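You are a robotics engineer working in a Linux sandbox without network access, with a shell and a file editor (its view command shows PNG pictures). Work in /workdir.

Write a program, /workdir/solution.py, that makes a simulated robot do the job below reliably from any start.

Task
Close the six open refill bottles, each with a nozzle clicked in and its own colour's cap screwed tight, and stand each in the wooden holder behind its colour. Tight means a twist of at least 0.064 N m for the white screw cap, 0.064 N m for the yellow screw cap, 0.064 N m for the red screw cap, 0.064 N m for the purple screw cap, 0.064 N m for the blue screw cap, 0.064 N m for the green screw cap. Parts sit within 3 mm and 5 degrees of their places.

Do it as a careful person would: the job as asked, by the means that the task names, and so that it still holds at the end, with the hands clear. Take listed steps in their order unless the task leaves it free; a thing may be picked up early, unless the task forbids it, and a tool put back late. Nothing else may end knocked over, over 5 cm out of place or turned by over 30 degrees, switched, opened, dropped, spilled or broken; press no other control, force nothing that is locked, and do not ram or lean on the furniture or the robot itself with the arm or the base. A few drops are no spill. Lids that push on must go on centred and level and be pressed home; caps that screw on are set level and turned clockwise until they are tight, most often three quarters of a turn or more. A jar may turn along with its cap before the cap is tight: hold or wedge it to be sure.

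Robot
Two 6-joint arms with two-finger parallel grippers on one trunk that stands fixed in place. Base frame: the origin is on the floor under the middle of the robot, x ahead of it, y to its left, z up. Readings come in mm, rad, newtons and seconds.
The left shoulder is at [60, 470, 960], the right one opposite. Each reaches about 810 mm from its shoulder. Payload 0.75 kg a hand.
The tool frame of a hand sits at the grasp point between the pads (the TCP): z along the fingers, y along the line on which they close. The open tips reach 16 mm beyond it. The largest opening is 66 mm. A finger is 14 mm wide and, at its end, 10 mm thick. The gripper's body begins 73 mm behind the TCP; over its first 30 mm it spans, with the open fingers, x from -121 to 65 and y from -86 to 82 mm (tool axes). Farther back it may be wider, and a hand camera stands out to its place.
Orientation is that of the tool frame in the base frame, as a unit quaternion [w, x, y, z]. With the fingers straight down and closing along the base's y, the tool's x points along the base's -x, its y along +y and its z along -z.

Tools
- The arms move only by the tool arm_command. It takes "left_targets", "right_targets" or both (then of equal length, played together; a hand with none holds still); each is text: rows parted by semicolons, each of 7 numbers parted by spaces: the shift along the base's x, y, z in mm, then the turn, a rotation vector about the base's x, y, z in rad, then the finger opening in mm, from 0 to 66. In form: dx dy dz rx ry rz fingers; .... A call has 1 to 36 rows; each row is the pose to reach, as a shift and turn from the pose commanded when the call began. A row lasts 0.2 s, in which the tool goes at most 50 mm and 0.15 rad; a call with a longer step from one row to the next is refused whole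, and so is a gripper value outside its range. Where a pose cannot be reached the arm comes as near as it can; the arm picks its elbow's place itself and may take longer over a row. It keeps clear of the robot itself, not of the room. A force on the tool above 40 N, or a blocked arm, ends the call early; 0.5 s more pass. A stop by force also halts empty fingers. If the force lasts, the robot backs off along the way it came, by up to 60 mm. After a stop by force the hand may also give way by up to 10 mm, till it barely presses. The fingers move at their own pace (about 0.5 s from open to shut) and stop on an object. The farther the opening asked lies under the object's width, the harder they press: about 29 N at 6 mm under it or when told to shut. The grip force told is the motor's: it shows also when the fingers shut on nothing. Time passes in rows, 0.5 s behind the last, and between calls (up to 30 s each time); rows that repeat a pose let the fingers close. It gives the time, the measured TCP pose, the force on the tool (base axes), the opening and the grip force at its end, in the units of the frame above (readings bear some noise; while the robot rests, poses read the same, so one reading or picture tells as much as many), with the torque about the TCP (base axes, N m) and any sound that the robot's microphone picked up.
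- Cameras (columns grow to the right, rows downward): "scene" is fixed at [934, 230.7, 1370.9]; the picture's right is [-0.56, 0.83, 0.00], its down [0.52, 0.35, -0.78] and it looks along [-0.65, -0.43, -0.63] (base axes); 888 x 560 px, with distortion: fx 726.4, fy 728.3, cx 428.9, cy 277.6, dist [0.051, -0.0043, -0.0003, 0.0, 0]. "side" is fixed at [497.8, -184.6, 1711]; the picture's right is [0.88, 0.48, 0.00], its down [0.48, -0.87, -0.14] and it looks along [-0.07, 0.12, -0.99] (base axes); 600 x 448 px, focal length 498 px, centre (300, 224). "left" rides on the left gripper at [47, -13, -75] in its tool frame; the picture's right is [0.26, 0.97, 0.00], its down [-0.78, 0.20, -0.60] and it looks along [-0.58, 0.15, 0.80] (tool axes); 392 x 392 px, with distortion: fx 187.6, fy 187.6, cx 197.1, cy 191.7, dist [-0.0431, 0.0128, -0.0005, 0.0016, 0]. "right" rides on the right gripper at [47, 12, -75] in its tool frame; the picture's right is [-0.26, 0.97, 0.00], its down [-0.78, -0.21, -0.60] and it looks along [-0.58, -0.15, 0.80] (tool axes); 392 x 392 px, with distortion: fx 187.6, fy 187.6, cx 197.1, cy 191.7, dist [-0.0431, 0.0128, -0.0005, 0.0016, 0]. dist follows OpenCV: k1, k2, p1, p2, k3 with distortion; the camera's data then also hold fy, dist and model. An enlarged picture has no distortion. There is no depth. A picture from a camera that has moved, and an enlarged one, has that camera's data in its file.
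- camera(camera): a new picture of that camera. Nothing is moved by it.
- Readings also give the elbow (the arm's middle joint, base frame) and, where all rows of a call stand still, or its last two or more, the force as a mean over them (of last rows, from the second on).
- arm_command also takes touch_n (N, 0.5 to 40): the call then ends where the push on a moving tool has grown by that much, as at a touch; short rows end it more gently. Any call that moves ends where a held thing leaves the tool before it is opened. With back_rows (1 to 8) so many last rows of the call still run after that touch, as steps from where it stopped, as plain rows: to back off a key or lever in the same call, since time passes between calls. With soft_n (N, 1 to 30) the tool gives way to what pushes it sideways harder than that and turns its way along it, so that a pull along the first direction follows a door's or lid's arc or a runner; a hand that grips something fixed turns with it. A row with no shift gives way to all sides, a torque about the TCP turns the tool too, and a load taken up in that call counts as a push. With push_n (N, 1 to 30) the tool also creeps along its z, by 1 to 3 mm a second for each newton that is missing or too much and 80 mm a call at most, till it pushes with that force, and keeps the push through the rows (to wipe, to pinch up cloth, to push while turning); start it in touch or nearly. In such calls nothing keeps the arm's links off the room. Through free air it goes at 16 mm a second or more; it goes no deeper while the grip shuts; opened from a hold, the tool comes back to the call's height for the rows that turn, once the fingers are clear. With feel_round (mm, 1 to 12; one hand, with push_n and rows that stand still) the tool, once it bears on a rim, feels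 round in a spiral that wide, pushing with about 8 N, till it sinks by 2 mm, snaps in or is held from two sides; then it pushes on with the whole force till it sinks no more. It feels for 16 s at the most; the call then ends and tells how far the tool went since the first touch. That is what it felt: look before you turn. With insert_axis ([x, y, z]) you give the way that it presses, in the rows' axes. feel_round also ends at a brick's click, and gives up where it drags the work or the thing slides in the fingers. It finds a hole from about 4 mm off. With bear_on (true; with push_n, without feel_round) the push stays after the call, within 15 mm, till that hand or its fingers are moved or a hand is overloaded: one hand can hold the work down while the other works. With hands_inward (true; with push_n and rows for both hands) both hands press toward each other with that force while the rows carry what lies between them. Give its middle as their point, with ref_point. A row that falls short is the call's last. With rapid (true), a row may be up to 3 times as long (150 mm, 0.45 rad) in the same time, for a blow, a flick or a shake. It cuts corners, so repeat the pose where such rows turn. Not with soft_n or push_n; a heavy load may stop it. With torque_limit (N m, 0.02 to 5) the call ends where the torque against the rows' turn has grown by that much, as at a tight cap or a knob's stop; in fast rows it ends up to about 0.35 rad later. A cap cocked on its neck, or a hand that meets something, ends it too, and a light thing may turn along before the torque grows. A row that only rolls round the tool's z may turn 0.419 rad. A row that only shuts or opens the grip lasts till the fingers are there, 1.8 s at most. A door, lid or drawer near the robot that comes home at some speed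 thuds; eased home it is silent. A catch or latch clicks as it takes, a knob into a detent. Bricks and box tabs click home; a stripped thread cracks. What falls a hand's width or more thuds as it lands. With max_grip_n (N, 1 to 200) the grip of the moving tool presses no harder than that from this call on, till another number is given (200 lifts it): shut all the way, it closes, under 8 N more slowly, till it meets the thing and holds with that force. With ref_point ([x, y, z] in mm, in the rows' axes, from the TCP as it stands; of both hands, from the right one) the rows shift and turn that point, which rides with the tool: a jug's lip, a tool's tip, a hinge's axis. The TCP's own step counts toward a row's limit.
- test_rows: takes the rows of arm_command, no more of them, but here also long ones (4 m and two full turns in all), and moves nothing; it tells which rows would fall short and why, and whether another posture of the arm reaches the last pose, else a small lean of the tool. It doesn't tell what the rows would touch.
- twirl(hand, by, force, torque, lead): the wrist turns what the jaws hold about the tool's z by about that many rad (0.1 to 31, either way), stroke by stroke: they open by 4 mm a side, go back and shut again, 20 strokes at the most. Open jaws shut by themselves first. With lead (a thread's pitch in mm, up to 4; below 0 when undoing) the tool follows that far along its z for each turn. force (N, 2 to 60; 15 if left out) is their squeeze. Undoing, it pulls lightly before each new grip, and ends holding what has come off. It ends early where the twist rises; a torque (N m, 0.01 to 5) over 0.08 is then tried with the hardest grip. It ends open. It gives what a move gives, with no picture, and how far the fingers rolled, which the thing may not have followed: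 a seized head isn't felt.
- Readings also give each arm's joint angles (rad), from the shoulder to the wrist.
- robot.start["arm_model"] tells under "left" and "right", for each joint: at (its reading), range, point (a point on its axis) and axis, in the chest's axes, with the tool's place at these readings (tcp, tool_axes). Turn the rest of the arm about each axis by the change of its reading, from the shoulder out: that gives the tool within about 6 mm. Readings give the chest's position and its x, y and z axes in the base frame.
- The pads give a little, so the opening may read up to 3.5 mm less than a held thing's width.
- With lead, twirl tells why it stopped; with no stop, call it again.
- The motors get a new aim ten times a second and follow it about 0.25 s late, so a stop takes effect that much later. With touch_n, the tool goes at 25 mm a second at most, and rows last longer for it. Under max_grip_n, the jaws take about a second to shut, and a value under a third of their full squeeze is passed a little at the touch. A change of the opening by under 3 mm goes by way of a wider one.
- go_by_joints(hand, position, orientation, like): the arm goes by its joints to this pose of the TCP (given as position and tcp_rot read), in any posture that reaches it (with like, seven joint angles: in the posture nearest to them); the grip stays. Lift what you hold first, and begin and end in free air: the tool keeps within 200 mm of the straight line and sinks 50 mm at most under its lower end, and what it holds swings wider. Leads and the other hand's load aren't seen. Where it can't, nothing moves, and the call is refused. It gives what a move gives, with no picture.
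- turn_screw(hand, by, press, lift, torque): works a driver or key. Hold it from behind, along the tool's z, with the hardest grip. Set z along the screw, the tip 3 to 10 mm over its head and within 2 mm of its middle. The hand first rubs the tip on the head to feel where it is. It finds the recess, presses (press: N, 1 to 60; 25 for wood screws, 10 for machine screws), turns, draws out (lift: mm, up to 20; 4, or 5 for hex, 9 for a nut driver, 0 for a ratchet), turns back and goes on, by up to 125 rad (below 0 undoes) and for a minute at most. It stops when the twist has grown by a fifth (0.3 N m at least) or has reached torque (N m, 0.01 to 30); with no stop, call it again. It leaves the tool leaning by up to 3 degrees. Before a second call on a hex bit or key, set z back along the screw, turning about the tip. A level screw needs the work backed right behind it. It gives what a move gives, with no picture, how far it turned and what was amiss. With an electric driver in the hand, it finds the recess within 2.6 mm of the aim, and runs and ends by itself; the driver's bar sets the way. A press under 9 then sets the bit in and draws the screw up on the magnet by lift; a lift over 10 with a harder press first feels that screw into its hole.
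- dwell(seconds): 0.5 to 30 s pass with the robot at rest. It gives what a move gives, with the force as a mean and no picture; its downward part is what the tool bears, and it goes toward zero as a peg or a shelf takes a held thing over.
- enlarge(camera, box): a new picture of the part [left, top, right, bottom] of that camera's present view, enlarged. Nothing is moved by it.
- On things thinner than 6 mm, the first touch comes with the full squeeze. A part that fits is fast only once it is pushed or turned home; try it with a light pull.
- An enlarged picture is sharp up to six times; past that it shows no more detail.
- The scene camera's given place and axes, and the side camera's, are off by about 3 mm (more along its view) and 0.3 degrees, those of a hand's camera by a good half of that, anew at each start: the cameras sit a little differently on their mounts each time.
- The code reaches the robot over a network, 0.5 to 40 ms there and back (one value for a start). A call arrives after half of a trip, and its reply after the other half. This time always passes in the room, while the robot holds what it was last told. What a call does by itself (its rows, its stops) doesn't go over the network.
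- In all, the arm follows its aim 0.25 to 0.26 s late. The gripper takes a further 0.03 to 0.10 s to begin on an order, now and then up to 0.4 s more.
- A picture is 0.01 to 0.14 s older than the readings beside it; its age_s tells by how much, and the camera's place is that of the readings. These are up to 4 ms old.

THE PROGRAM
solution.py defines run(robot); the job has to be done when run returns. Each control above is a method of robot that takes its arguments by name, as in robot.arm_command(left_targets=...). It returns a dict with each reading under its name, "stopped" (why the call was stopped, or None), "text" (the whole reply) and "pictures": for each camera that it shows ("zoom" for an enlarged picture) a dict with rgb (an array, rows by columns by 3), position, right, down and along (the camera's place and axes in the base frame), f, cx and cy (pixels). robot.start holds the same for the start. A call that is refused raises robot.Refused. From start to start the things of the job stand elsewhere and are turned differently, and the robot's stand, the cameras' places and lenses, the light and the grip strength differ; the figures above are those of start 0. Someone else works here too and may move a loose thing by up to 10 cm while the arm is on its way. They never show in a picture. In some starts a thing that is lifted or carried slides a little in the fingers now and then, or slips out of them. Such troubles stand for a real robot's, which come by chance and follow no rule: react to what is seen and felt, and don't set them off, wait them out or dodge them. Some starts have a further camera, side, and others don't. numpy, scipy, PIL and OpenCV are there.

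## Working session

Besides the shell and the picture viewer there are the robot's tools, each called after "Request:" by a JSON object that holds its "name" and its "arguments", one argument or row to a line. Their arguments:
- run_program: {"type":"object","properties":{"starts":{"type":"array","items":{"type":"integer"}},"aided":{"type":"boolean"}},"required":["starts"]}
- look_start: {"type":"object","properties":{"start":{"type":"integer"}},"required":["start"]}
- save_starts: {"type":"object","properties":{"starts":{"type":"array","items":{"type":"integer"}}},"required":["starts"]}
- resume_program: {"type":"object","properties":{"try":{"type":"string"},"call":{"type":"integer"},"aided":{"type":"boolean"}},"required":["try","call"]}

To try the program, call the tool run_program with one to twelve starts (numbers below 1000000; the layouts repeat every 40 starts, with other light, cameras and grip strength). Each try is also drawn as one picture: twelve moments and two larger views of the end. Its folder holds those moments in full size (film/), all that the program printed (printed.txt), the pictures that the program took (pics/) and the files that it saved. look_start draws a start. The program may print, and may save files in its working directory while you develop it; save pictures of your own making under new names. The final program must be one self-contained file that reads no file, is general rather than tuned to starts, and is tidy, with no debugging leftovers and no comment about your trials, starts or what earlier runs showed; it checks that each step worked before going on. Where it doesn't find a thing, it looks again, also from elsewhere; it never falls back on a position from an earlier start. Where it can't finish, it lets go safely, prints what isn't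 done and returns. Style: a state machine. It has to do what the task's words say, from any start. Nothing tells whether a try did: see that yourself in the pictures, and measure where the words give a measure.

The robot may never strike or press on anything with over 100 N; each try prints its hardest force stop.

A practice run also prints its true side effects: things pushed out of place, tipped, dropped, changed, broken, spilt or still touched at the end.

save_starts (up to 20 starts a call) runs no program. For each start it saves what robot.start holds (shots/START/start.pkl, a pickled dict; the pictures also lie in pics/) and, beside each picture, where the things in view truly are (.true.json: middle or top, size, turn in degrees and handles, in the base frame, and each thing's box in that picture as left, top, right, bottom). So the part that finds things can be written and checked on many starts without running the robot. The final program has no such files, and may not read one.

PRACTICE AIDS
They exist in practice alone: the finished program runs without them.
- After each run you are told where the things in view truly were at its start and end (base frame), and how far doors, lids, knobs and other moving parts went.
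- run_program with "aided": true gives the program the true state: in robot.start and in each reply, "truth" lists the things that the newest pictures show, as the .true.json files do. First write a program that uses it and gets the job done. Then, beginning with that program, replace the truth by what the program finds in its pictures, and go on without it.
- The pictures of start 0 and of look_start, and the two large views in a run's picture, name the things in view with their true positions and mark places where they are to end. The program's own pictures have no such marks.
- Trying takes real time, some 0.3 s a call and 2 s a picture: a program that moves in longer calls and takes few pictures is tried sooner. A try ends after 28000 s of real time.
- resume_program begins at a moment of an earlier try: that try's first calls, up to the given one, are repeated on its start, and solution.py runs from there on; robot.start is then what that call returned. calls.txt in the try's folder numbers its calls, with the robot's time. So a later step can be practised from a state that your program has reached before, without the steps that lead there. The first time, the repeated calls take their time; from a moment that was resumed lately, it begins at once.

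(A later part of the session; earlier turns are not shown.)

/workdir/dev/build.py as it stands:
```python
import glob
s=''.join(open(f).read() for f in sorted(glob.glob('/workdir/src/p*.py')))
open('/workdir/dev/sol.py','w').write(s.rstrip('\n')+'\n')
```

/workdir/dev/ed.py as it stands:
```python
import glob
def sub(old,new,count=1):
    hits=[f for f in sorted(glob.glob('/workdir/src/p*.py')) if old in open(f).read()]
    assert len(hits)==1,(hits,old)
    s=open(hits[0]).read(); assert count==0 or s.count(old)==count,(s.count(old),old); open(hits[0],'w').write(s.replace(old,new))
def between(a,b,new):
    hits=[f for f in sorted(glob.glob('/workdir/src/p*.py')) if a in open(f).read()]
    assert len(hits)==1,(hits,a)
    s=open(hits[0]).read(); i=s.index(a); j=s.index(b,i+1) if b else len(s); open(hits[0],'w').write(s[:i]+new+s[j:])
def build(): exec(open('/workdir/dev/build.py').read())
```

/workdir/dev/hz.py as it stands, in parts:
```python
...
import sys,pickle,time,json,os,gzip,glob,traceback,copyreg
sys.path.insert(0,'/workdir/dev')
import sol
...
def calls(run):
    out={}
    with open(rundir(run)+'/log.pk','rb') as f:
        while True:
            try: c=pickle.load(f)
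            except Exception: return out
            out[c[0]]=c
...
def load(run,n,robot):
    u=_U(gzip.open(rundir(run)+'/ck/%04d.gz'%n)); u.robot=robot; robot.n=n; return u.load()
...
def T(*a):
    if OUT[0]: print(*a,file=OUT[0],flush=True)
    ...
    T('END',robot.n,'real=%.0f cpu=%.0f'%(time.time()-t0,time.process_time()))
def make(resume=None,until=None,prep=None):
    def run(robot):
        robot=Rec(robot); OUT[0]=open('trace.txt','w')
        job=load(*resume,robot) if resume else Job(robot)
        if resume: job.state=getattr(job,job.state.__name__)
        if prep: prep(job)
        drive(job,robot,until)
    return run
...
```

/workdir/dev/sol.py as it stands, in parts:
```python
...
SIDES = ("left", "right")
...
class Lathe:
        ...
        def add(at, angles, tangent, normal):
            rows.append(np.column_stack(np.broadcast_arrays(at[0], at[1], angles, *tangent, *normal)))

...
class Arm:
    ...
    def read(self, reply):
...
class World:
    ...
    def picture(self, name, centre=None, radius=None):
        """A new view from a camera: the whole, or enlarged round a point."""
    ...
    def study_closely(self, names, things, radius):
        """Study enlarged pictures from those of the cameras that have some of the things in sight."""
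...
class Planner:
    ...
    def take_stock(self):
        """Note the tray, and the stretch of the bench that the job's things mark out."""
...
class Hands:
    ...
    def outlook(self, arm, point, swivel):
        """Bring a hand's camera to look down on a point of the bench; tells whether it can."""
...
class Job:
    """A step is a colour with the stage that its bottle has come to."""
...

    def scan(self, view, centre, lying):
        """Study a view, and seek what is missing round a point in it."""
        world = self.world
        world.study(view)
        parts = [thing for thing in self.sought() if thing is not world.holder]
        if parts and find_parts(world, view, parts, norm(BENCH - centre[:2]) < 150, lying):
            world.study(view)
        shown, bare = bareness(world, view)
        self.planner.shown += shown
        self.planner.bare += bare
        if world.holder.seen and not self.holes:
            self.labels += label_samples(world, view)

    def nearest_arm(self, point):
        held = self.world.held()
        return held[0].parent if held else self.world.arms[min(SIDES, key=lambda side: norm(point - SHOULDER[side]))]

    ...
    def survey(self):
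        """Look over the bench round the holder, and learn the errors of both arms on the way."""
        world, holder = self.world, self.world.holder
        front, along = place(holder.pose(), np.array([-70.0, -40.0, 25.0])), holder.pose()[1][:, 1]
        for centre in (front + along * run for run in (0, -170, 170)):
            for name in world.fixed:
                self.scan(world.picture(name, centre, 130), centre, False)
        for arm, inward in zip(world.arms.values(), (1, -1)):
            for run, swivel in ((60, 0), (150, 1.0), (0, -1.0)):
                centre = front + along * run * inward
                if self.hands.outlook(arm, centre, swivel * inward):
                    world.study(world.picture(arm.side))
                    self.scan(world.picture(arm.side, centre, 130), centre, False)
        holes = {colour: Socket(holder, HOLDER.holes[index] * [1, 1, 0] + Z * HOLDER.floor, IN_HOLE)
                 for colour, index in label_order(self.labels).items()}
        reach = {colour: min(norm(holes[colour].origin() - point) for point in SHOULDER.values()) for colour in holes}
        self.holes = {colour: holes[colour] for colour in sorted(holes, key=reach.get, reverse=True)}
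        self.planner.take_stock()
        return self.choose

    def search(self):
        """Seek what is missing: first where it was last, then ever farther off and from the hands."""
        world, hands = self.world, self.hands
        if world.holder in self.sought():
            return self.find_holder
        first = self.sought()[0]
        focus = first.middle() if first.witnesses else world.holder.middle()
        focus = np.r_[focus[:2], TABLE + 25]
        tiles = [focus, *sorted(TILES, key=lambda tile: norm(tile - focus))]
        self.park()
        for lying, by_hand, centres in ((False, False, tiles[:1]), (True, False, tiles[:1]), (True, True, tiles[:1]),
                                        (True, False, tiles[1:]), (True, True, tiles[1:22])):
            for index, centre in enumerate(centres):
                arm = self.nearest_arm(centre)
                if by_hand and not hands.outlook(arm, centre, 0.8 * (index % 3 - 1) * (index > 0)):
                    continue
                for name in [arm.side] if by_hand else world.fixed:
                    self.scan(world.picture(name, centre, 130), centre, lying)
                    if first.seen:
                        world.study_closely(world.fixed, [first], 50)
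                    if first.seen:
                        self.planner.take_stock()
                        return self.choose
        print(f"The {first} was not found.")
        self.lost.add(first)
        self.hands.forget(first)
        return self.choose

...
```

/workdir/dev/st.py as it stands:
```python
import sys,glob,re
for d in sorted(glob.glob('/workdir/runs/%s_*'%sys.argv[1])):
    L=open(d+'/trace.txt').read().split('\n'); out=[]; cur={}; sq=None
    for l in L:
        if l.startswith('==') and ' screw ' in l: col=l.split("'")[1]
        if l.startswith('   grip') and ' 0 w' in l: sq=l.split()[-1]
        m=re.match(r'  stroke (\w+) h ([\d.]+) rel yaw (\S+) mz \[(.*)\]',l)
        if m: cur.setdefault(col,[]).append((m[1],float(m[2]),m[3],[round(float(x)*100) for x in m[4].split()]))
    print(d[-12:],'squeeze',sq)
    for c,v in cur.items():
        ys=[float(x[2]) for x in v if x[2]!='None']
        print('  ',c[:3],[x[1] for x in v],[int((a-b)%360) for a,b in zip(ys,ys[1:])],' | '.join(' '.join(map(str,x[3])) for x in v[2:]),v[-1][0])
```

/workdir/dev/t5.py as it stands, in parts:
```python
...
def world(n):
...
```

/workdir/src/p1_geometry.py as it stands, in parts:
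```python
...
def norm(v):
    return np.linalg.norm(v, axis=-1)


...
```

```bash
cd /workdir/dev; cat > /tmp/e4.py <<'EOF'
import sys; sys.path.insert(0,'/workdir/dev')
from ed import *
between("        for lying, by_hand, centres in","        print(f\"The {first} was not found",'''        for by_hand, centres in ((False, tiles[:1]), (True, tiles[:1]), (False, tiles[1:]), (True, tiles[1:22])):
            for index, centre in enumerate(centres):
                arm = self.nearest_arm(centre)
                if by_hand and not hands.outlook(arm, centre, 0.8 * (index % 3 - 1) * (index > 0)):
                    continue
                for name in [arm.side] if by_hand else world.fixed:
                    self.scan(world.picture(name, centre, 130), centre, lying=True)
                    if first.seen:
                        world.study_closely(world.fixed, [first], 50)
                    first.seen &= bool(first.witnesses)
                    if first.seen:
                        self.planner.take_stock()
                        return self.choose
''')
sub("self.scan(world.picture(name, centre, 130), centre, False)","self.scan(world.picture(name, centre, 130), centre)")
sub("self.scan(world.picture(arm.side, centre, 130), centre, False)","self.scan(world.picture(arm.side, centre, 130), centre)")
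sub("def scan(self, view, centre, lying):","def scan(self, view, centre, lying=False):")
build()
s=open('/workdir/dev/hz.py').read()
s=s.replace("def make(resume=None,until=None,prep=None):","def make(resume=None,until=None,prep=None,blind=False):")
s=s.replace("        job=load(*resume,robot) if resume else Job(robot)","""        if blind and not resume and int(robot.start['left_position'][0])%2:
            robot.start=dict(robot.start,pictures={k:v for k,v in robot.start['pictures'].items() if k!='side'})
        T('CAMS',list(robot.start.get('pictures',())))
        job=load(*resume,robot) if resume else Job(robot)""")
open('/workdir/dev/hz.py','w').write(s)
EOF
python3 /tmp/e4.py; cat > /workdir/solution.py <<'EOF'
import sys; sys.path.insert(0,'/workdir/dev')
from hz import *
run=make(until=lambda job: job.failures.total()>9,blind=True)
EOF
cp sol.py /tmp/sol_031.py; python3 - <<'EOF'
import ast,builtins,sys
sys.path.insert(0,'/workdir/dev')
import sol
t=ast.parse(open('/workdir/dev/sol.py').read())
names=set(dir(builtins))|set(vars(sol))
for f in ast.walk(t):
    if isinstance(f,ast.FunctionDef):
        for n in ast.walk(f):
            if isinstance(n,ast.Name) and isinstance(n.ctx,ast.Store): names.add(n.id)
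            if isinstance(n,ast.arg): names.add(n.arg)
            if isinstance(n,ast.FunctionDef): names.add(n.name)
            if isinstance(n,ast.ExceptHandler) and n.name: names.add(n.name)
print({n.id for n in ast.walk(t) if isinstance(n,ast.Name) and n.id not in names})
defs={n.name for n in ast.walk(t) if isinstance(n,ast.FunctionDef)}|{n.attr for n in ast.walk(t) if isinstance(n,ast.Attribute) and isinstance(n.ctx,ast.Store)}|{x.id for c in ast.walk(t) if isinstance(c,ast.ClassDef) for a in c.body if isinstance(a,ast.Assign) for x in ast.walk(a) if isinstance(x,ast.Name)}
import numpy as np
print({n.attr for n in ast.walk(t) if isinstance(n,ast.Attribute) and n.attr not in defs and not any(hasattr(o,n.attr) for o in (np,np.ndarray,sol.cv2,dict,list,set,str,np.linalg))})
EOF
```

```text
{'hole_radius', 'label_half', 'floor', 'labels'}
{'arm', 'enlarge', 'from_quat', 'Counter', 'suppress', 'Refused', 'total', 'start', 'namedtuple', 'equations', 'as_rotvec', 'as_matrix', 'low', 'arm_command', 'goal', 'close', 'from_matrix', 'depth', 'cost', 'product', 'station'}
```

Request:
{"name": "run_program", "arguments": {
  "starts": [56,57,58,61,65,72,76,42,44,45,46,47],
  "aided": true
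}}

```text
start 56: the program ran to its end; ended at 1648 s after 1145 calls; force stops 0; side effects: none; picture: runs/031_start56/film.png
truly, at the start (base frame, mm): wooden bottle holder middle [484.0, -39.0, 762.0], turned -91.0 degrees; white refill bottle middle [421.0, -116.0, 785.0], turned -88.0 degrees; yellow refill bottle middle [395.0, 101.0, 785.0], turned -52.0 degrees; red refill bottle middle [378.0, -260.0, 785.0], turned -95.0 degrees; purple refill bottle middle [410.0, 29.0, 785.0], turned 27.0 degrees; blue refill bottle middle [406.0, -177.0, 785.0], turned -80.0 degrees; green refill bottle middle [408.0, -39.0, 785.0], turned -45.0 degrees; dropper nozzle middle [451.0, -221.0, 770.0], turned -85.0 degrees; white screw cap middle [305.0, -10.0, 770.0], turned -104.0 degrees; dropper nozzle middle [455.0, -255.0, 770.0], turned -85.0 degrees; yellow screw cap middle [320.0, -217.0, 770.0], turned -93.0 degrees; dropper nozzle middle [412.0, -293.0, 756.0], turned -44.0 degrees; red screw cap middle [327.0, 108.0, 770.0], turned -178.0 degrees; dropper nozzle middle [485.0, -218.0, 770.0], turned -85.0 degrees; purple screw cap middle [399.0, -312.0, 770.0], turned -81.0 degrees; dropper nozzle middle [488.0, -252.0, 770.0], turned -85.0 degrees
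truly, at the end (base frame, mm): wooden bottle holder middle [484.0, -39.0, 762.0], turned -91.0 degrees; white refill bottle middle [492.0, 74.0, 791.0], turned 81.0 degrees; yellow refill bottle middle [492.0, 29.0, 791.0], turned 80.0 degrees; red refill bottle middle [490.0, -15.0, 791.0], turned -152.0 degrees; purple refill bottle middle [490.0, -60.0, 791.0], turned -48.0 degrees; blue refill bottle middle [490.0, -105.0, 791.0], turned -103.0 degrees; green refill bottle middle [408.0, -39.0, 785.0], turned -45.0 degrees; dropper nozzle middle [492.0, 74.0, 833.0], turned 72.0 degrees; white screw cap middle [492.0, 74.0, 832.0], turned 114.0 degrees; dropper nozzle middle [490.0, -15.0, 833.0], turned -139.0 degrees; yellow screw cap middle [492.0, 29.0, 832.0], turned 135.0 degrees; dropper nozzle middle [412.0, -293.0, 756.0], turned -44.0 degrees; red screw cap middle [490.0, -15.0, 832.0], turned 60.0 degrees; dropper nozzle middle [490.0, -60.0, 834.0], turned -136.0 degrees; purple screw cap middle [490.0, -60.0, 832.0], turned 154.0 degrees; dropper nozzle middle [492.0, 29.0, 833.0], turned -4.0 degrees
197 Trouble: the nozzle is no longer where it was.
240 Trouble: the nozzle is no longer where it was.
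277 Trouble: there is no way to carry the nozzle to its place.
342 Trouble: there is no way to carry the nozzle to its place.
460 Trouble: there is no way to carry the nozzle to its place.
501 Trouble: there is no way to carry the nozzle to its place.
645 Trouble: there is no way to carry the nozzle to its place.
690 Trouble: there is no way to carry the nozzle to its place.
804 Trouble: there is no way to carry the nozzle to its place.
1145 Not done: the green bottle has no nozzle clicked in.

start 57: the program ran to its end; ended at 954 s after 639 calls; force stops 0; side effects: none; picture: runs/031_start57/film.png
truly, at the start (base frame, mm): wooden bottle holder middle [477.0, -134.0, 762.0], turned -93.0 degrees; white refill bottle middle [402.0, -230.0, 785.0], turned -109.0 degrees; yellow refill bottle middle [412.0, -26.0, 785.0], turned -90.0 degrees; red refill bottle middle [400.0, -372.0, 785.0], turned -96.0 degrees; purple refill bottle middle [389.0, -112.0, 785.0], turned -72.0 degrees; blue refill bottle middle [391.0, -303.0, 785.0], turned -101.0 degrees; green refill bottle middle [407.0, -166.0, 785.0], turned -75.0 degrees; dropper nozzle middle [454.0, -311.0, 770.0], turned -93.0 degrees; white screw cap middle [333.0, -118.0, 770.0], turned -123.0 degrees; dropper nozzle middle [451.0, -345.0, 770.0], turned -93.0 degrees; yellow screw cap middle [333.0, -276.0, 770.0], turned -94.0 degrees; dropper nozzle middle [445.0, -430.0, 756.0], turned -151.0 degrees; red screw cap middle [348.0, -50.0, 770.0], turned 55.0 degrees; dropper nozzle middle [487.0, -313.0, 770.0], turned -93.0 degrees; purple screw cap middle [348.0, -391.0, 770.0], turned 66.0 degrees; dropper nozzle middle [485.0, -347.0, 770.0], turned -93.0 degrees
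truly, at the end (base frame, mm): wooden bottle holder middle [478.0, -134.0, 762.0], turned -93.0 degrees; white refill bottle middle [370.0, -266.0, 764.0], turned 143.0 degrees; yellow refill bottle middle [413.0, -25.0, 785.0], turned -91.0 degrees; red refill bottle middle [485.0, -111.0, 791.0], turned -176.0 degrees; purple refill bottle middle [390.0, -112.0, 785.0], turned -72.0 degrees; blue refill bottle middle [392.0, -302.0, 785.0], turned -101.0 degrees; green refill bottle middle [407.0, -166.0, 785.0], turned -75.0 degrees; dropper nozzle middle [344.0, -300.0, 764.0], turned 143.0 degrees; white screw cap middle [345.0, -299.0, 764.0], turned 143.0 degrees; dropper nozzle middle [413.0, -25.0, 827.0], turned -58.0 degrees; yellow screw cap middle [331.0, -275.0, 770.0], turned -93.0 degrees; dropper nozzle middle [445.0, -430.0, 756.0], turned -151.0 degrees; red screw cap middle [485.0, -111.0, 832.0], turned -24.0 degrees; dropper nozzle middle [392.0, -302.0, 828.0], turned 58.0 degrees; purple screw cap middle [348.0, -391.0, 770.0], turned 66.0 degrees; dropper nozzle middle [485.0, -111.0, 834.0], turned 54.0 degrees
119 The nozzle was not found.
312 Trouble: there is no nozzle for the green bottle.
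386 Trouble: there is no nozzle for the green bottle.
489 Trouble: the white bottle slipped out of the fingers.
492 Trouble: there is no way to carry the white bottle to its place.
492 Trouble: there is no way to carry the yellow cap to its place.
520 Trouble: there is no nozzle for the green bottle.
521 Trouble: there is no way to carry the white bottle to its place.
521 Trouble: there is no way to carry the yellow cap to its place.
638 Trouble: there is no nozzle for the green bottle.
639 Trouble: there is no way to carry the white bottle to its place.

start 58: the program ran to its end; ended at 242 s after 125 calls; force stops 0; side effects: rb yellow nozzle is still touched; picture: runs/031_start58/film.png
truly, at the start (base frame, mm): wooden bottle holder middle [427.0, 51.0, 762.0], turned -95.0 degrees; white refill bottle middle [350.0, -90.0, 785.0], turned -105.0 degrees; yellow refill bottle middle [340.0, 117.0, 785.0], turned -91.0 degrees; red refill bottle middle [352.0, -203.0, 785.0], turned -116.0 degrees; purple refill bottle middle [344.0, 63.0, 785.0], turned -84.0 degrees; blue refill bottle middle [407.0, -168.0, 785.0], turned 89.0 degrees; green refill bottle middle [351.0, -17.0, 785.0], turned -84.0 degrees; dropper nozzle middle [509.0, -47.0, 770.0], turned -101.0 degrees; white screw cap middle [296.0, 48.0, 770.0], turned -73.0 degrees; dropper nozzle middle [502.0, -80.0, 770.0], turned -101.0 degrees; yellow screw cap middle [268.0, -167.0, 770.0], turned -101.0 degrees; dropper nozzle middle [496.0, -113.0, 770.0], turned -101.0 degrees; red screw cap middle [259.0, 117.0, 770.0], turned -58.0 degrees; dropper nozzle middle [542.0, -53.0, 770.0], turned -101.0 degrees; purple screw cap middle [345.0, -138.0, 770.0], turned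 -81.0 degrees; dropper nozzle middle [536.0, -87.0, 770.0], turned -101.0 degrees
truly, at the end (base frame, mm): wooden bottle holder middle [427.0, 51.0, 762.0], turned -95.0 degrees; white refill bottle middle [350.0, -90.0, 785.0], turned -105.0 degrees; yellow refill bottle middle [340.0, 117.0, 785.0], turned -91.0 degrees; red refill bottle middle [352.0, -203.0, 785.0], turned -116.0 degrees; purple refill bottle middle [344.0, 63.0, 785.0], turned -84.0 degrees; blue refill bottle middle [406.0, -168.0, 785.0], turned 89.0 degrees; green refill bottle middle [351.0, -17.0, 785.0], turned -84.0 degrees; dropper nozzle middle [506.0, -50.0, 770.0], turned -101.0 degrees; white screw cap middle [296.0, 48.0, 770.0], turned -73.0 degrees; dropper nozzle middle [343.0, 62.0, 843.0], turned 18.0 degrees; yellow screw cap middle [268.0, -167.0, 770.0], turned -101.0 degrees; dropper nozzle middle [406.0, -168.0, 827.0], turned -89.0 degrees; red screw cap middle [259.0, 117.0, 770.0], turned -58.0 degrees; dropper nozzle middle [539.0, -57.0, 770.0], turned -101.0 degrees; purple screw cap middle [345.0, -138.0, 770.0], turned -81.0 degrees; dropper nozzle middle [533.0, -90.0, 770.0], turned -101.0 degrees
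125 Trouble: the right arm was stopped: it fell short.
125 Trouble: the right arm cannot reach that far.
125 Trouble: the right arm cannot reach that far.
125 Trouble: the right arm cannot reach that far.
125 Trouble: the right arm cannot reach that far.
125 Trouble: the right arm cannot reach that far.
125 Trouble: the right arm cannot reach that far.
125 Trouble: the right arm cannot reach that far.
125 Trouble: the right arm cannot reach that far.
125 Trouble: the right arm cannot reach that far.

start 61: the program ran to its end; ended at 1909 s after 1457 calls; force stops 0; side effects: rb purple on the floor; picture: runs/031_start61/film.png
truly, at the start (base frame, mm): wooden bottle holder middle [633.0, -103.0, 762.0], turned -94.0 degrees; white refill bottle middle [540.0, -170.0, 785.0], turned 130.0 degrees; yellow refill bottle middle [623.0, 81.0, 785.0], turned -93.0 degrees; red refill bottle middle [527.0, -291.0, 785.0], turned -99.0 degrees; purple refill bottle middle [532.0, -3.0, 785.0], turned -8.0 degrees; blue refill bottle middle [541.0, -228.0, 785.0], turned -116.0 degrees; green refill bottle middle [552.0, -67.0, 785.0], turned -66.0 degrees; dropper nozzle middle [603.0, -274.0, 770.0], turned -90.0 degrees; white screw cap middle [466.0, -42.0, 770.0], turned 37.0 degrees; dropper nozzle middle [603.0, -308.0, 770.0], turned -90.0 degrees; yellow screw cap middle [464.0, -253.0, 770.0], turned -74.0 degrees; dropper nozzle middle [603.0, -342.0, 770.0], turned -90.0 degrees; red screw cap middle [457.0, 29.0, 770.0], turned 86.0 degrees; dropper nozzle middle [637.0, -274.0, 770.0], turned -90.0 degrees; purple screw cap middle [466.0, -329.0, 770.0], turned -121.0 degrees; dropper nozzle middle [637.0, -308.0, 770.0], turned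 -90.0 degrees
truly, at the end (base frame, mm): wooden bottle holder middle [634.0, -104.0, 762.0], turned -94.0 degrees; white refill bottle middle [648.0, 8.0, 791.0], turned -57.0 degrees; yellow refill bottle middle [646.0, -37.0, 791.0], turned 74.0 degrees; red refill bottle middle [642.0, -81.0, 791.0], turned -170.0 degrees; purple refill bottle middle [-124.0, -501.0, 14.0], turned -180.0 degrees; blue refill bottle middle [636.0, -171.0, 791.0], turned -135.0 degrees; green refill bottle middle [634.0, -216.0, 791.0], turned -177.0 degrees; dropper nozzle middle [642.0, -81.0, 833.0], turned -174.0 degrees; white screw cap middle [648.0, 8.0, 832.0], turned -151.0 degrees; dropper nozzle middle [648.0, 8.0, 833.0], turned 83.0 degrees; yellow screw cap middle [646.0, -37.0, 832.0], turned -62.0 degrees; dropper nozzle middle [636.0, -171.0, 833.0], turned 152.0 degrees; red screw cap middle [642.0, -81.0, 832.0], turned -126.0 degrees; dropper nozzle middle [646.0, -37.0, 833.0], turned 85.0 degrees; purple screw cap middle [466.0, -329.0, 770.0], turned -121.0 degrees; dropper nozzle middle [635.0, -309.0, 770.0], turned -91.0 degrees
230 Trouble: the purple bottle does not show where it should be.
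349 The purple bottle was not found.
350 Trouble: the nozzle cannot be set down there the way it is held.
408 Trouble: the nozzle does not show where it should be.
421 Trouble: the nozzle does not show where it should be.
434 Trouble: the nozzle does not show where it should be.
447 Trouble: the nozzle does not show where it should be.
460 Trouble: the nozzle does not show where it should be.
509 Trouble: the nozzle in the green bottle has not clicked in.
661 Trouble: there is no way to carry the white bottle to its place.
1457 Not done: the purple bottle has no nozzle clicked in.

start 65: the program ran to its end; ended at 1700 s after 1320 calls; force stops 0; side effects: none; picture: runs/031_start65/film.png
truly, at the start (base frame, mm): wooden bottle holder middle [486.0, -57.0, 762.0], turned -90.0 degrees; white refill bottle middle [384.0, -169.0, 785.0], turned -77.0 degrees; yellow refill bottle middle [394.0, 26.0, 785.0], turned -92.0 degrees; red refill bottle middle [453.0, -242.0, 785.0], turned -101.0 degrees; purple refill bottle middle [415.0, -61.0, 785.0], turned 33.0 degrees; blue refill bottle middle [391.0, -251.0, 785.0], turned 170.0 degrees; green refill bottle middle [392.0, -117.0, 785.0], turned -161.0 degrees; dropper nozzle middle [561.0, -142.0, 770.0], turned -77.0 degrees; white screw cap middle [354.0, -59.0, 770.0], turned 62.0 degrees; dropper nozzle middle [569.0, -175.0, 770.0], turned -77.0 degrees; yellow screw cap middle [405.0, -337.0, 770.0], turned -69.0 degrees; dropper nozzle middle [576.0, -208.0, 770.0], turned -77.0 degrees; red screw cap middle [408.0, 107.0, 770.0], turned -106.0 degrees; dropper nozzle middle [595.0, -134.0, 770.0], turned -77.0 degrees; purple screw cap middle [359.0, -355.0, 770.0],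 turned -94.0 degrees; dropper nozzle middle [602.0, -168.0, 770.0], turned -77.0 degrees
truly, at the end (base frame, mm): wooden bottle holder middle [486.0, -57.0, 762.0], turned -90.0 degrees; white refill bottle middle [492.0, 55.0, 791.0], turned -126.0 degrees; yellow refill bottle middle [492.0, 11.0, 791.0], turned 179.0 degrees; red refill bottle middle [492.0, -33.0, 791.0], turned -121.0 degrees; purple refill bottle middle [492.0, -79.0, 791.0], turned -97.0 degrees; blue refill bottle middle [492.0, -124.0, 791.0], turned -9.0 degrees; green refill bottle middle [491.0, -168.0, 791.0], turned 78.0 degrees; dropper nozzle middle [492.0, 55.0, 833.0], turned -163.0 degrees; white screw cap middle [492.0, 55.0, 832.0], turned -34.0 degrees; dropper nozzle middle [493.0, -33.0, 834.0], turned -122.0 degrees; yellow screw cap middle [492.0, 11.0, 832.0], turned 161.0 degrees; dropper nozzle middle [493.0, 10.0, 834.0], turned -127.0 degrees; red screw cap middle [492.0, -33.0, 832.0], turned 102.0 degrees; dropper nozzle middle [492.0, -124.0, 833.0], turned 28.0 degrees; purple screw cap middle [492.0, -79.0, 832.0], turned 88.0 degrees; dropper nozzle middle [491.0, -168.0, 833.0], turned 3.0 degrees
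186 Trouble: the nozzle does not show where it should be.
215 Trouble: the nozzle is no longer where it was.

start 72: the program ran to its end; ended at 1391 s after 900 calls; force stops 4, the hardest at 41 N; side effects: none; picture: runs/031_start72/film.png
truly, at the start (base frame, mm): wooden bottle holder middle [524.0, -22.0, 762.0], turned -88.0 degrees; white refill bottle middle [427.0, -132.0, 785.0], turned -89.0 degrees; yellow refill bottle middle [442.0, 64.0, 785.0], turned -71.0 degrees; red refill bottle middle [440.0, -261.0, 785.0], turned -81.0 degrees; purple refill bottle middle [447.0, 1.0, 785.0], turned -87.0 degrees; blue refill bottle middle [454.0, -196.0, 785.0], turned -129.0 degrees; green refill bottle middle [458.0, -54.0, 785.0], turned -87.0 degrees; dropper nozzle middle [508.0, -231.0, 770.0], turned -94.0 degrees; white screw cap middle [376.0, 12.0, 770.0], turned 24.0 degrees; dropper nozzle middle [506.0, -265.0, 770.0], turned -94.0 degrees; yellow screw cap middle [403.0, -209.0, 770.0], turned -99.0 degrees; dropper nozzle middle [457.0, -299.0, 756.0], turned -68.0 degrees; red screw cap middle [396.0, 98.0, 770.0], turned -89.0 degrees; dropper nozzle middle [542.0, -233.0, 770.0], turned -94.0 degrees; purple screw cap middle [370.0, -266.0, 770.0], turned -98.0 degrees; dropper nozzle middle [540.0, -267.0, 770.0], turned -94.0 degrees
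truly, at the end (base frame, mm): wooden bottle holder middle [524.0, -21.0, 762.0], turned -88.0 degrees; white refill bottle middle [427.0, -133.0, 785.0], turned -89.0 degrees; yellow refill bottle middle [450.0, 60.0, 785.0], turned -45.0 degrees; red refill bottle middle [530.0, 2.0, 791.0], turned -41.0 degrees; purple refill bottle middle [388.0, -176.0, 785.0], turned 142.0 degrees; blue refill bottle middle [454.0, -197.0, 785.0], turned -130.0 degrees; green refill bottle middle [458.0, -54.0, 785.0], turned -87.0 degrees; dropper nozzle middle [530.0, 2.0, 834.0], turned -39.0 degrees; white screw cap middle [376.0, 12.0, 770.0], turned 24.0 degrees; dropper nozzle middle [450.0, 60.0, 827.0], turned 100.0 degrees; yellow screw cap middle [450.0, 60.0, 826.0], turned 0.0 degrees; dropper nozzle middle [459.0, -304.0, 756.0], turned -31.0 degrees; red screw cap middle [530.0, 2.0, 832.0], turned 153.0 degrees; dropper nozzle middle [427.0, -132.0, 828.0], turned -103.0 degrees; purple screw cap middle [388.0, -176.0, 832.0], turned -158.0 degrees; dropper nozzle middle [455.0, -196.0, 828.0], turned -106.0 degrees
246 Trouble: there is no way to carry the nozzle to its place.
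284 Trouble: there is no way to carry the nozzle to its place.
421 Trouble: the fingers did not close properly on the nozzle.
436 Trouble: the right arm was stopped: stopped in row 1 (right hand): the force on the tool passed its limit at 41 N (the readings are from after the stop); the commanded pose is now the measured one.
455 Trouble: the fingers did not close properly on the nozzle.
473 Trouble: the fingers did not close properly on the nozzle.
478 Trouble: the nozzle is no longer where it was.
602 The nozzle was not found.
840 Trouble: the yellow cap does not get tight.
869 Trouble: the yellow cap does not get tight.
900 Trouble: the yellow cap does not get tight.

start 76: the program ran to its end; ended at 1505 s after 1315 calls; force stops 0; side effects: none; picture: runs/031_start76/film.png
truly, at the start (base frame, mm): wooden bottle holder middle [483.0, 48.0, 762.0], turned -90.0 degrees; white refill bottle middle [417.0, -88.0, 785.0], turned 77.0 degrees; yellow refill bottle middle [384.0, 119.0, 785.0], turned -66.0 degrees; red refill bottle middle [398.0, -235.0, 785.0], turned -68.0 degrees; purple refill bottle middle [414.0, 43.0, 785.0], turned -59.0 degrees; blue refill bottle middle [404.0, -165.0, 785.0], turned -112.0 degrees; green refill bottle middle [395.0, -39.0, 785.0], turned -79.0 degrees; dropper nozzle middle [453.0, -174.0, 770.0], turned -90.0 degrees; white screw cap middle [317.0, 53.0, 770.0], turned -114.0 degrees; dropper nozzle middle [453.0, -208.0, 770.0], turned -90.0 degrees; yellow screw cap middle [342.0, -136.0, 770.0], turned -75.0 degrees; dropper nozzle middle [453.0, -242.0, 770.0], turned -90.0 degrees; red screw cap middle [332.0, 113.0, 770.0], turned -120.0 degrees; dropper nozzle middle [487.0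, -174.0, 770.0], turned -90.0 degrees; purple screw cap middle [338.0, -224.0, 770.0], turned 21.0 degrees; dropper nozzle middle [487.0, -208.0, 770.0], turned -90.0 degrees
truly, at the end (base frame, mm): wooden bottle holder middle [483.0, 47.0, 762.0], turned -90.0 degrees; white refill bottle middle [489.0, 159.0, 791.0], turned -88.0 degrees; yellow refill bottle middle [488.0, 114.0, 791.0], turned -143.0 degrees; red refill bottle middle [488.0, 70.0, 791.0], turned 44.0 degrees; purple refill bottle middle [421.0, 40.0, 785.0], turned -156.0 degrees; blue refill bottle middle [489.0, -20.0, 791.0], turned 101.0 degrees; green refill bottle middle [489.0, -65.0, 791.0], turned 173.0 degrees; dropper nozzle middle [489.0, 159.0, 833.0], turned 60.0 degrees; white screw cap middle [489.0, 159.0, 832.0], turned 92.0 degrees; dropper nozzle middle [489.0, -20.0, 833.0], turned 110.0 degrees; yellow screw cap middle [488.0, 114.0, 832.0], turned 160.0 degrees; dropper nozzle middle [421.0, 40.0, 828.0], turned 150.0 degrees; red screw cap middle [488.0, 70.0, 832.0], turned -140.0 degrees; dropper nozzle middle [488.0, 70.0, 834.0], turned 22.0 degrees; purple screw cap middle [421.0, 40.0, 826.0], turned 44.0 degrees; dropper nozzle middle [489.0, -65.0, 834.0], turned 150.0 degrees
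620 Trouble: the purple cap does not get tight.
659 Trouble: the purple cap does not get tight.
783 Trouble: the purple cap does not get tight.
814 Trouble: the purple cap does not get tight.
957 Trouble: the purple cap does not get tight.
996 Trouble: the purple cap does not get tight.
1112 Trouble: the purple cap does not get tight.
1315 Not done: the purple bottle is not screwed tight.

start 42: the program ran to its end; ended at 1342 s after 1151 calls; force stops 0; side effects: none; picture: runs/031_start42/film.png
truly, at the start (base frame, mm): wooden bottle holder middle [435.0, -97.0, 762.0], turned -92.0 degrees; white refill bottle middle [340.0, -162.0, 785.0], turned -101.0 degrees; yellow refill bottle middle [346.0, 0.0, 785.0], turned -85.0 degrees; red refill bottle middle [331.0, -308.0, 785.0], turned 19.0 degrees; purple refill bottle middle [371.0, -49.0, 785.0], turned -70.0 degrees; blue refill bottle middle [323.0, -237.0, 785.0], turned -82.0 degrees; green refill bottle middle [322.0, -112.0, 785.0], turned -102.0 degrees; dropper nozzle middle [403.0, -274.0, 770.0], turned -90.0 degrees; white screw cap middle [329.0, 69.0, 770.0], turned -123.0 degrees; dropper nozzle middle [403.0, -308.0, 770.0], turned -90.0 degrees; yellow screw cap middle [274.0, -241.0, 770.0], turned -93.0 degrees; dropper nozzle middle [403.0, -342.0, 770.0], turned -90.0 degrees; red screw cap middle [275.0, 39.0, 770.0], turned -98.0 degrees; dropper nozzle middle [437.0, -274.0, 770.0], turned -90.0 degrees; purple screw cap middle [356.0, -357.0, 770.0], turned -96.0 degrees; dropper nozzle middle [437.0, -308.0, 770.0], turned -90.0 degrees
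truly, at the end (base frame, mm): wooden bottle holder middle [434.0, -97.0, 762.0], turned -92.0 degrees; white refill bottle middle [443.0, 16.0, 791.0], turned -82.0 degrees; yellow refill bottle middle [442.0, -29.0, 791.0], turned 77.0 degrees; red refill bottle middle [441.0, -74.0, 791.0], turned -78.0 degrees; purple refill bottle middle [438.0, -120.0, 791.0], turned -170.0 degrees; blue refill bottle middle [438.0, -164.0, 791.0], turned 177.0 degrees; green refill bottle middle [437.0, -209.0, 791.0], turned 164.0 degrees; dropper nozzle middle [443.0, 16.0, 834.0], turned -60.0 degrees; white screw cap middle [443.0, 16.0, 832.0], turned -80.0 degrees; dropper nozzle middle [438.0, -120.0, 833.0], turned 142.0 degrees; yellow screw cap middle [442.0, -29.0, 832.0], turned 156.0 degrees; dropper nozzle middle [438.0, -164.0, 834.0], turned 157.0 degrees; red screw cap middle [441.0, -74.0, 832.0], turned 118.0 degrees; dropper nozzle middle [437.0, -209.0, 834.0], turned -173.0 degrees; purple screw cap middle [438.0, -120.0, 832.0], turned 79.0 degrees; dropper nozzle middle [441.0, -74.0, 833.0], turned -176.0 degrees

start 44: the program ran to its end; ended at 1591 s after 1326 calls; force stops 0; side effects: none; picture: runs/031_start44/film.png
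truly, at the start (base frame, mm): wooden bottle holder middle [529.0, 12.0, 762.0], turned -94.0 degrees; white refill bottle middle [452.0, -85.0, 785.0], turned -78.0 degrees; yellow refill bottle middle [441.0, 142.0, 785.0], turned -102.0 degrees; red refill bottle middle [431.0, -253.0, 785.0], turned -102.0 degrees; purple refill bottle middle [444.0, 71.0, 785.0], turned 87.0 degrees; blue refill bottle middle [429.0, -169.0, 785.0], turned -82.0 degrees; green refill bottle middle [451.0, -15.0, 785.0], turned -63.0 degrees; dropper nozzle middle [503.0, -174.0, 770.0], turned -90.0 degrees; white screw cap middle [393.0, 51.0, 770.0], turned -111.0 degrees; dropper nozzle middle [503.0, -208.0, 770.0], turned -90.0 degrees; yellow screw cap middle [367.0, -167.0, 770.0], turned -98.0 degrees; dropper nozzle middle [503.0, -242.0, 770.0], turned -90.0 degrees; red screw cap middle [377.0, 160.0, 770.0], turned -54.0 degrees; dropper nozzle middle [537.0, -174.0, 770.0], turned -90.0 degrees; purple screw cap middle [376.0, -224.0, 770.0], turned -77.0 degrees; dropper nozzle middle [537.0, -208.0, 770.0], turned -90.0 degrees
truly, at the end (base frame, mm): wooden bottle holder middle [528.0, 13.0, 762.0], turned -94.0 degrees; white refill bottle middle [542.0, 124.0, 791.0], turned -178.0 degrees; yellow refill bottle middle [538.0, 79.0, 791.0], turned -160.0 degrees; red refill bottle middle [536.0, 35.0, 791.0], turned 151.0 degrees; purple refill bottle middle [533.0, -11.0, 791.0], turned -2.0 degrees; blue refill bottle middle [530.0, -56.0, 791.0], turned -153.0 degrees; green refill bottle middle [527.0, -99.0, 791.0], turned -3.0 degrees; dropper nozzle middle [542.0, 124.0, 834.0], turned 170.0 degrees; white screw cap middle [542.0, 124.0, 832.0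], turned 40.0 degrees; dropper nozzle middle [530.0, -56.0, 834.0], turned -172.0 degrees; yellow screw cap middle [538.0, 79.0, 832.0], turned -59.0 degrees; dropper nozzle middle [533.0, -11.0, 834.0], turned -129.0 degrees; red screw cap middle [536.0, 35.0, 832.0], turned -162.0 degrees; dropper nozzle middle [527.0, -99.0, 833.0], turned 102.0 degrees; purple screw cap middle [533.0, -11.0, 832.0], turned -117.0 degrees; dropper nozzle middle [536.0, 35.0, 833.0], turned 163.0 degrees

start 45: the program ran to its end; ended at 537 s after 318 calls; force stops 8, the hardest at 47 N; side effects: rb blue nozzle is still touched; picture: runs/031_start45/film.png
truly, at the start (base frame, mm): wooden bottle holder middle [532.0, -18.0, 762.0], turned -89.0 degrees; white refill bottle middle [461.0, -129.0, 785.0], turned -104.0 degrees; yellow refill bottle middle [448.0, 57.0, 785.0], turned -113.0 degrees; red refill bottle middle [438.0, -266.0, 785.0], turned -94.0 degrees; purple refill bottle middle [459.0, 9.0, 785.0], turned -90.0 degrees; blue refill bottle middle [423.0, -185.0, 785.0], turned -105.0 degrees; green refill bottle middle [470.0, -78.0, 785.0], turned -77.0 degrees; dropper nozzle middle [507.0, -213.0, 770.0], turned -97.0 degrees; white screw cap middle [394.0, 4.0, 770.0], turned -97.0 degrees; dropper nozzle middle [503.0, -247.0, 770.0], turned -97.0 degrees; yellow screw cap middle [370.0, -179.0, 770.0], turned -110.0 degrees; dropper nozzle middle [499.0, -280.0, 770.0], turned -97.0 degrees; red screw cap middle [381.0, 130.0, 770.0], turned -85.0 degrees; dropper nozzle middle [541.0, -217.0, 770.0], turned -97.0 degrees; purple screw cap middle [448.0, -317.0, 770.0], turned -101.0 degrees; dropper nozzle middle [537.0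, -251.0, 770.0], turned -97.0 degrees
truly, at the end (base frame, mm): wooden bottle holder middle [532.0, -18.0, 762.0], turned -89.0 degrees; white refill bottle middle [388.0, 63.0, 787.0], turned -73.0 degrees; yellow refill bottle middle [449.0, 56.0, 785.0], turned -113.0 degrees; red refill bottle middle [439.0, -267.0, 785.0], turned -94.0 degrees; purple refill bottle middle [458.0, 8.0, 785.0], turned -90.0 degrees; blue refill bottle middle [425.0, -186.0, 785.0], turned -105.0 degrees; green refill bottle middle [470.0, -78.0, 785.0], turned -77.0 degrees; dropper nozzle middle [501.0, -215.0, 770.0], turned -99.0 degrees; white screw cap middle [394.0, 4.0, 770.0], turned -97.0 degrees; dropper nozzle middle [449.0, 56.0, 827.0], turned -172.0 degrees; yellow screw cap middle [370.0, -179.0, 770.0], turned -110.0 degrees; dropper nozzle middle [439.0, -266.0, 828.0], turned -109.0 degrees; red screw cap middle [381.0, 130.0, 770.0], turned -85.0 degrees; dropper nozzle middle [425.0, -186.0, 827.0], turned -135.0 degrees; purple screw cap middle [448.0, -317.0, 770.0], turned -101.0 degrees; dropper nozzle middle [399.0, 76.0, 827.0], turned -109.0 degrees
251 Trouble: the white bottle does not show where it should be.
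270 Trouble: the nozzle cannot be set down there the way it is held.
274 Trouble: the right arm was stopped: stopped in row 2 (right hand): the force on the tool passed its limit at 44 N (the readings are from after the stop); the commanded pose is now the measured one.
280 Trouble: the right arm was stopped: stopped in row 2 (right hand): the force on the tool passed its limit at 46 N (the readings are from after the stop); the commanded pose is now the measured one.
287 Trouble: the right arm was stopped: stopped in row 2 (right hand): the force on the tool passed its limit at 42 N (the readings are from after the stop); the commanded pose is now the measured one.
294 Trouble: the right arm was stopped: stopped in row 2 (right hand): the force on the tool passed its limit at 40 N (the readings are from after the stop); the commanded pose is now the measured one.
300 Trouble: the right arm was stopped: stopped in row 2 (right hand): the force on the tool passed its limit at 45 N (the readings are from after the stop); the commanded pose is now the measured one.
306 Trouble: the right arm was stopped: stopped in row 2 (right hand): the force on the tool passed its limit at 47 N (the readings are from after the stop); the commanded pose is now the measured one.
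312 Trouble: the right arm was stopped: stopped in row 2 (right hand): the force on the tool passed its limit at 42 N (the readings are from after the stop); the commanded pose is now the measured one.
318 Trouble: the right arm was stopped: stopped in row 2 (right hand): the force on the tool passed its limit at 40 N (the readings are from after the stop); the commanded pose is now the measured one.

start 46: the program ran to its end; ended at 1622 s after 1326 calls; force stops 0; side effects: none; picture: runs/031_start46/film.png
truly, at the start (base frame, mm): wooden bottle holder middle [490.0, 54.0, 762.0], turned -90.0 degrees; white refill bottle middle [406.0, -12.0, 785.0], turned -93.0 degrees; yellow refill bottle middle [388.0, 175.0, 785.0], turned -90.0 degrees; red refill bottle middle [378.0, -191.0, 785.0], turned -55.0 degrees; purple refill bottle middle [395.0, 93.0, 785.0], turned -72.0 degrees; blue refill bottle middle [405.0, -71.0, 785.0], turned -83.0 degrees; green refill bottle middle [389.0, 43.0, 785.0], turned -77.0 degrees; dropper nozzle middle [455.0, -122.0, 770.0], turned -93.0 degrees; white screw cap middle [318.0, 96.0, 770.0], turned 9.0 degrees; dropper nozzle middle [453.0, -156.0, 770.0], turned -93.0 degrees; yellow screw cap middle [395.0, -127.0, 770.0], turned -104.0 degrees; dropper nozzle middle [451.0, -189.0, 770.0], turned -93.0 degrees; red screw cap middle [313.0, 194.0, 770.0], turned -96.0 degrees; dropper nozzle middle [489.0, -124.0, 770.0], turned -93.0 degrees; purple screw cap middle [336.0, -89.0, 770.0], turned 26.0 degrees; dropper nozzle middle [487.0, -158.0, 770.0], turned -93.0 degrees
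truly, at the end (base frame, mm): wooden bottle holder middle [490.0, 53.0, 762.0], turned -90.0 degrees; white refill bottle middle [496.0, 165.0, 791.0], turned -150.0 degrees; yellow refill bottle middle [495.0, 121.0, 791.0], turned -118.0 degrees; red refill bottle middle [497.0, 75.0, 791.0], turned -112.0 degrees; purple refill bottle middle [497.0, 30.0, 791.0], turned 39.0 degrees; blue refill bottle middle [497.0, -15.0, 791.0], turned -150.0 degrees; green refill bottle middle [497.0, -59.0, 791.0], turned -176.0 degrees; white screw cap middle [496.0, 165.0, 832.0], turned -113.0 degrees; dropper nozzle middle [497.0, -15.0, 834.0], turned 168.0 degrees; yellow screw cap middle [495.0, 121.0, 832.0], turned -12.0 degrees; dropper nozzle middle [497.0, -59.0, 833.0], turned 155.0 degrees; red screw cap middle [497.0, 75.0, 832.0], turned 111.0 degrees; dropper nozzle middle [497.0, 75.0, 834.0], turned -144.0 degrees; purple screw cap middle [497.0, 30.0, 832.0], turned 172.0 degrees; dropper nozzle middle [497.0, 30.0, 833.0], turned -8.0 degrees; blue screw cap middle [497.0, -15.0, 832.0], turned -94.0 degrees
195 Trouble: the nozzle cannot be set down there the way it is held.

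start 47: the program ran to its end; ended at 1785 s after 1434 calls; force stops 0; side effects: none; picture: runs/031_start47/film.png
truly, at the start (base frame, mm): wooden bottle holder middle [494.0, -20.0, 762.0], turned -90.0 degrees; white refill bottle middle [429.0, -122.0, 785.0], turned -81.0 degrees; yellow refill bottle middle [402.0, 100.0, 785.0], turned -109.0 degrees; red refill bottle middle [376.0, -251.0, 785.0], turned -81.0 degrees; purple refill bottle middle [431.0, -9.0, 785.0], turned -173.0 degrees; blue refill bottle middle [387.0, -187.0, 785.0], turned -97.0 degrees; green refill bottle middle [395.0, -73.0, 785.0], turned -80.0 degrees; dropper nozzle middle [461.0, -212.0, 770.0], turned -91.0 degrees; white screw cap middle [316.0, 10.0, 770.0], turned -106.0 degrees; dropper nozzle middle [460.0, -246.0, 770.0], turned -91.0 degrees; yellow screw cap middle [334.0, -179.0, 770.0], turned -81.0 degrees; dropper nozzle middle [459.0, -280.0, 770.0], turned -91.0 degrees; red screw cap middle [327.0, 78.0, 770.0], turned -79.0 degrees; dropper nozzle middle [495.0, -213.0, 770.0], turned -91.0 degrees; purple screw cap middle [339.0, -307.0, 770.0], turned -70.0 degrees; dropper nozzle middle [494.0, -247.0, 770.0], turned -91.0 degrees
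truly, at the end (base frame, mm): wooden bottle holder middle [493.0, -19.0, 762.0], turned -90.0 degrees; white refill bottle middle [498.0, 93.0, 791.0], turned 17.0 degrees; yellow refill bottle middle [499.0, 48.0, 791.0], turned 140.0 degrees; red refill bottle middle [499.0, 4.0, 791.0], turned 129.0 degrees; purple refill bottle middle [499.0, -41.0, 791.0], turned 26.0 degrees; blue refill bottle middle [499.0, -86.0, 791.0], turned 171.0 degrees; green refill bottle middle [500.0, -131.0, 791.0], turned 154.0 degrees; dropper nozzle middle [499.0, 48.0, 833.0], turned 126.0 degrees; white screw cap middle [498.0, 93.0, 833.0], turned 131.0 degrees; dropper nozzle middle [499.0, -87.0, 834.0], turned -13.0 degrees; yellow screw cap middle [499.0, 48.0, 833.0], turned -99.0 degrees; dropper nozzle middle [500.0, -131.0, 833.0], turned 174.0 degrees; red screw cap middle [499.0, 4.0, 833.0], turned 163.0 degrees; dropper nozzle middle [500.0, -41.0, 833.0], turned 94.0 degrees; purple screw cap middle [499.0, -41.0, 833.0], turned 49.0 degrees; dropper nozzle middle [498.0, 93.0, 833.0], turned 6.0 degrees
414 Trouble: there is no bench under the purple bottle.
791 Trouble: the blue bottle is no longer where it was.
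1261 Trouble: the green cap does not show where it should be.
1274 Trouble: the green cap does not show where it should be.
```

```bash
cd /workdir; for d in runs/031_*; do echo $d $(head -1 $d/trace.txt) $(tail -1 $d/trace.txt); done; python3 dev/st.py 031 | grep -v "^   ... \[[0-9. ,]\{15,20\}\] .*True" | cut -c1-330
```

```text
runs/031_start42 CAMS ['scene', 'right', 'left'] END 1151 real=2903 cpu=332
runs/031_start44 CAMS ['scene', 'right', 'left', 'side'] END 1326 real=3294 cpu=334
runs/031_start45 CAMS ['scene', 'right', 'left', 'side'] END 318 real=1506 cpu=242
runs/031_start46 CAMS ['scene', 'right', 'left'] END 1326 real=3284 cpu=313
runs/031_start47 CAMS ['scene', 'right', 'left'] END 1434 real=3687 cpu=437
runs/031_start56 CAMS ['scene', 'right', 'left', 'side'] END 1145 real=3601 cpu=518
runs/031_start57 CAMS ['scene', 'right', 'left'] END 639 real=2307 cpu=380
runs/031_start58 CAMS ['scene', 'right', 'left'] END 125 real=881 cpu=163
runs/031_start61 CAMS ['scene', 'right', 'left', 'side'] END 1457 real=4062 cpu=672
runs/031_start65 CAMS ['scene', 'right', 'left'] END 1320 real=3649 cpu=513
runs/031_start72 CAMS ['scene', 'right', 'left', 'side'] END 900 real=3223 cpu=678
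runs/031_start76 CAMS ['scene', 'right', 'left'] END 1315 real=3083 cpu=342
/031_start42 squeeze 32.7
/031_start44 squeeze 24.5
/031_start45 squeeze 32.9
/031_start46 squeeze 24.6
   yel [59.5, 57.19, 56.31, 56.27] [298, 121, 0] 1 0 -1 8 8 10 8 4 9 8 | 7 12 3 6 10 12 8 10 True
/031_start47 squeeze 20.3
   pur [59.33, 57.2, 56.49, 56.49] [301, 110, 1] 0 3 1 9 11 11 7 7 7 10 | 7 7 12 7 2 12 12 10 9 4 True
   yel [59.39, 56.64, 56.01, 56.58] [289, 123, 2] 1 -2 3 7 6 10 6 8 9 7 | 7 13 11 11 9 True
   whi [59.82, 57.44, 56.43, 56.5, 56.49, 56.48] [300, 111, 1, 0, 0] 1 5 2 7 6 7 9 5 10 12 | 7 7 9 7 13 9 5 11 7 9 | 4 4 9 11 8 6 8 10 6 7 | 8 9 6 12 13 True
/031_start56 squeeze 28.3
/031_start57 squeeze 32.3
/031_start58 squeeze 24.9
/031_start61 squeeze 32.6
/031_start65 squeeze 26.1
/031_start72 squeeze 32.8
   yel [59.62, 57.41, 56.44, 56.33, 56.34, 56.5, 56.43] [297, 123, 0, 0, 0, 0] 0 3 -1 8 8 | 13 10 | 11 9 | 8 10 12 10 12 | 8 16 9 False
/031_start76 squeeze 29.2
   pur [59.53, 57.2, 56.35, 56.66, 56.45, 56.47, 56.63] [299, 126, 1, 359, 1, 359] 1 5 1 10 13 9 11 | 11 7 12 12 15 | 11 11 | 14 5 | 8 15 16 13 14 False
   red [59.54, 57.16, 56.48, 56.19] [299, 126, 359] 3 5 9 17 13 10 | 12 10 14 18 18 True
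   whi [59.84, 57.5, 56.54, 56.12] [298, 118, 4] 0 -1 1 10 13 | 17 13 15 17 18 True
```

```bash
cd /workdir/dev; cat > moves.py <<'EOF'
from hz import *
# things that moved while no shut hand was on them
for d in sorted(glob.glob('/workdir/runs/%s_*'%sys.argv[1])):
    run=sys.argv[1]+'_'+d.split('start')[1]; C=calls(run); last={}; hands=[]; ev=[]; clock=0
    for n,c in sorted(C.items()):
        r=c[3]
        if isinstance(r,str) or 'truth' not in r: continue
        if 'left_position' in r: hands=[(np.array(r[s+'_position']),r[s+'_grasp_force']) for s in SIDES]; clock=r['clock']
        for x in r['truth']:
            k=x['name']; p=np.array(x['centre'])
            if 'nozzle' in k or not hands: continue
            if k in last and norm(p-last[k][0])>7 and n-last[k][1]<30:
                near=min(hands,key=lambda h:norm(h[0]-last[k][0]))
                if not any(f>8 and min(norm(h-p),norm(h-last[k][0]))<85 for h,f in hands+last[k][2]): ev.append((k,n,round(clock),last[k][0].astype(int).tolist(),p.astype(int).tolist(),x['tilt'],(near[0]-last[k][0]).astype(int).tolist()))
            last[k]=(p,n,hands)
    print(run)
    for e in ev[:12]: print('   ',*e)
EOF
python3 moves.py 031
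```

```text
031_42
031_44
031_45
031_46
031_47
031_56
031_57
031_58
031_61
    purple refill bottle 239 300 [-32, -501, 14] [-124, -501, 14] 90 [434, 380, 956]
031_65
031_72
031_76
```

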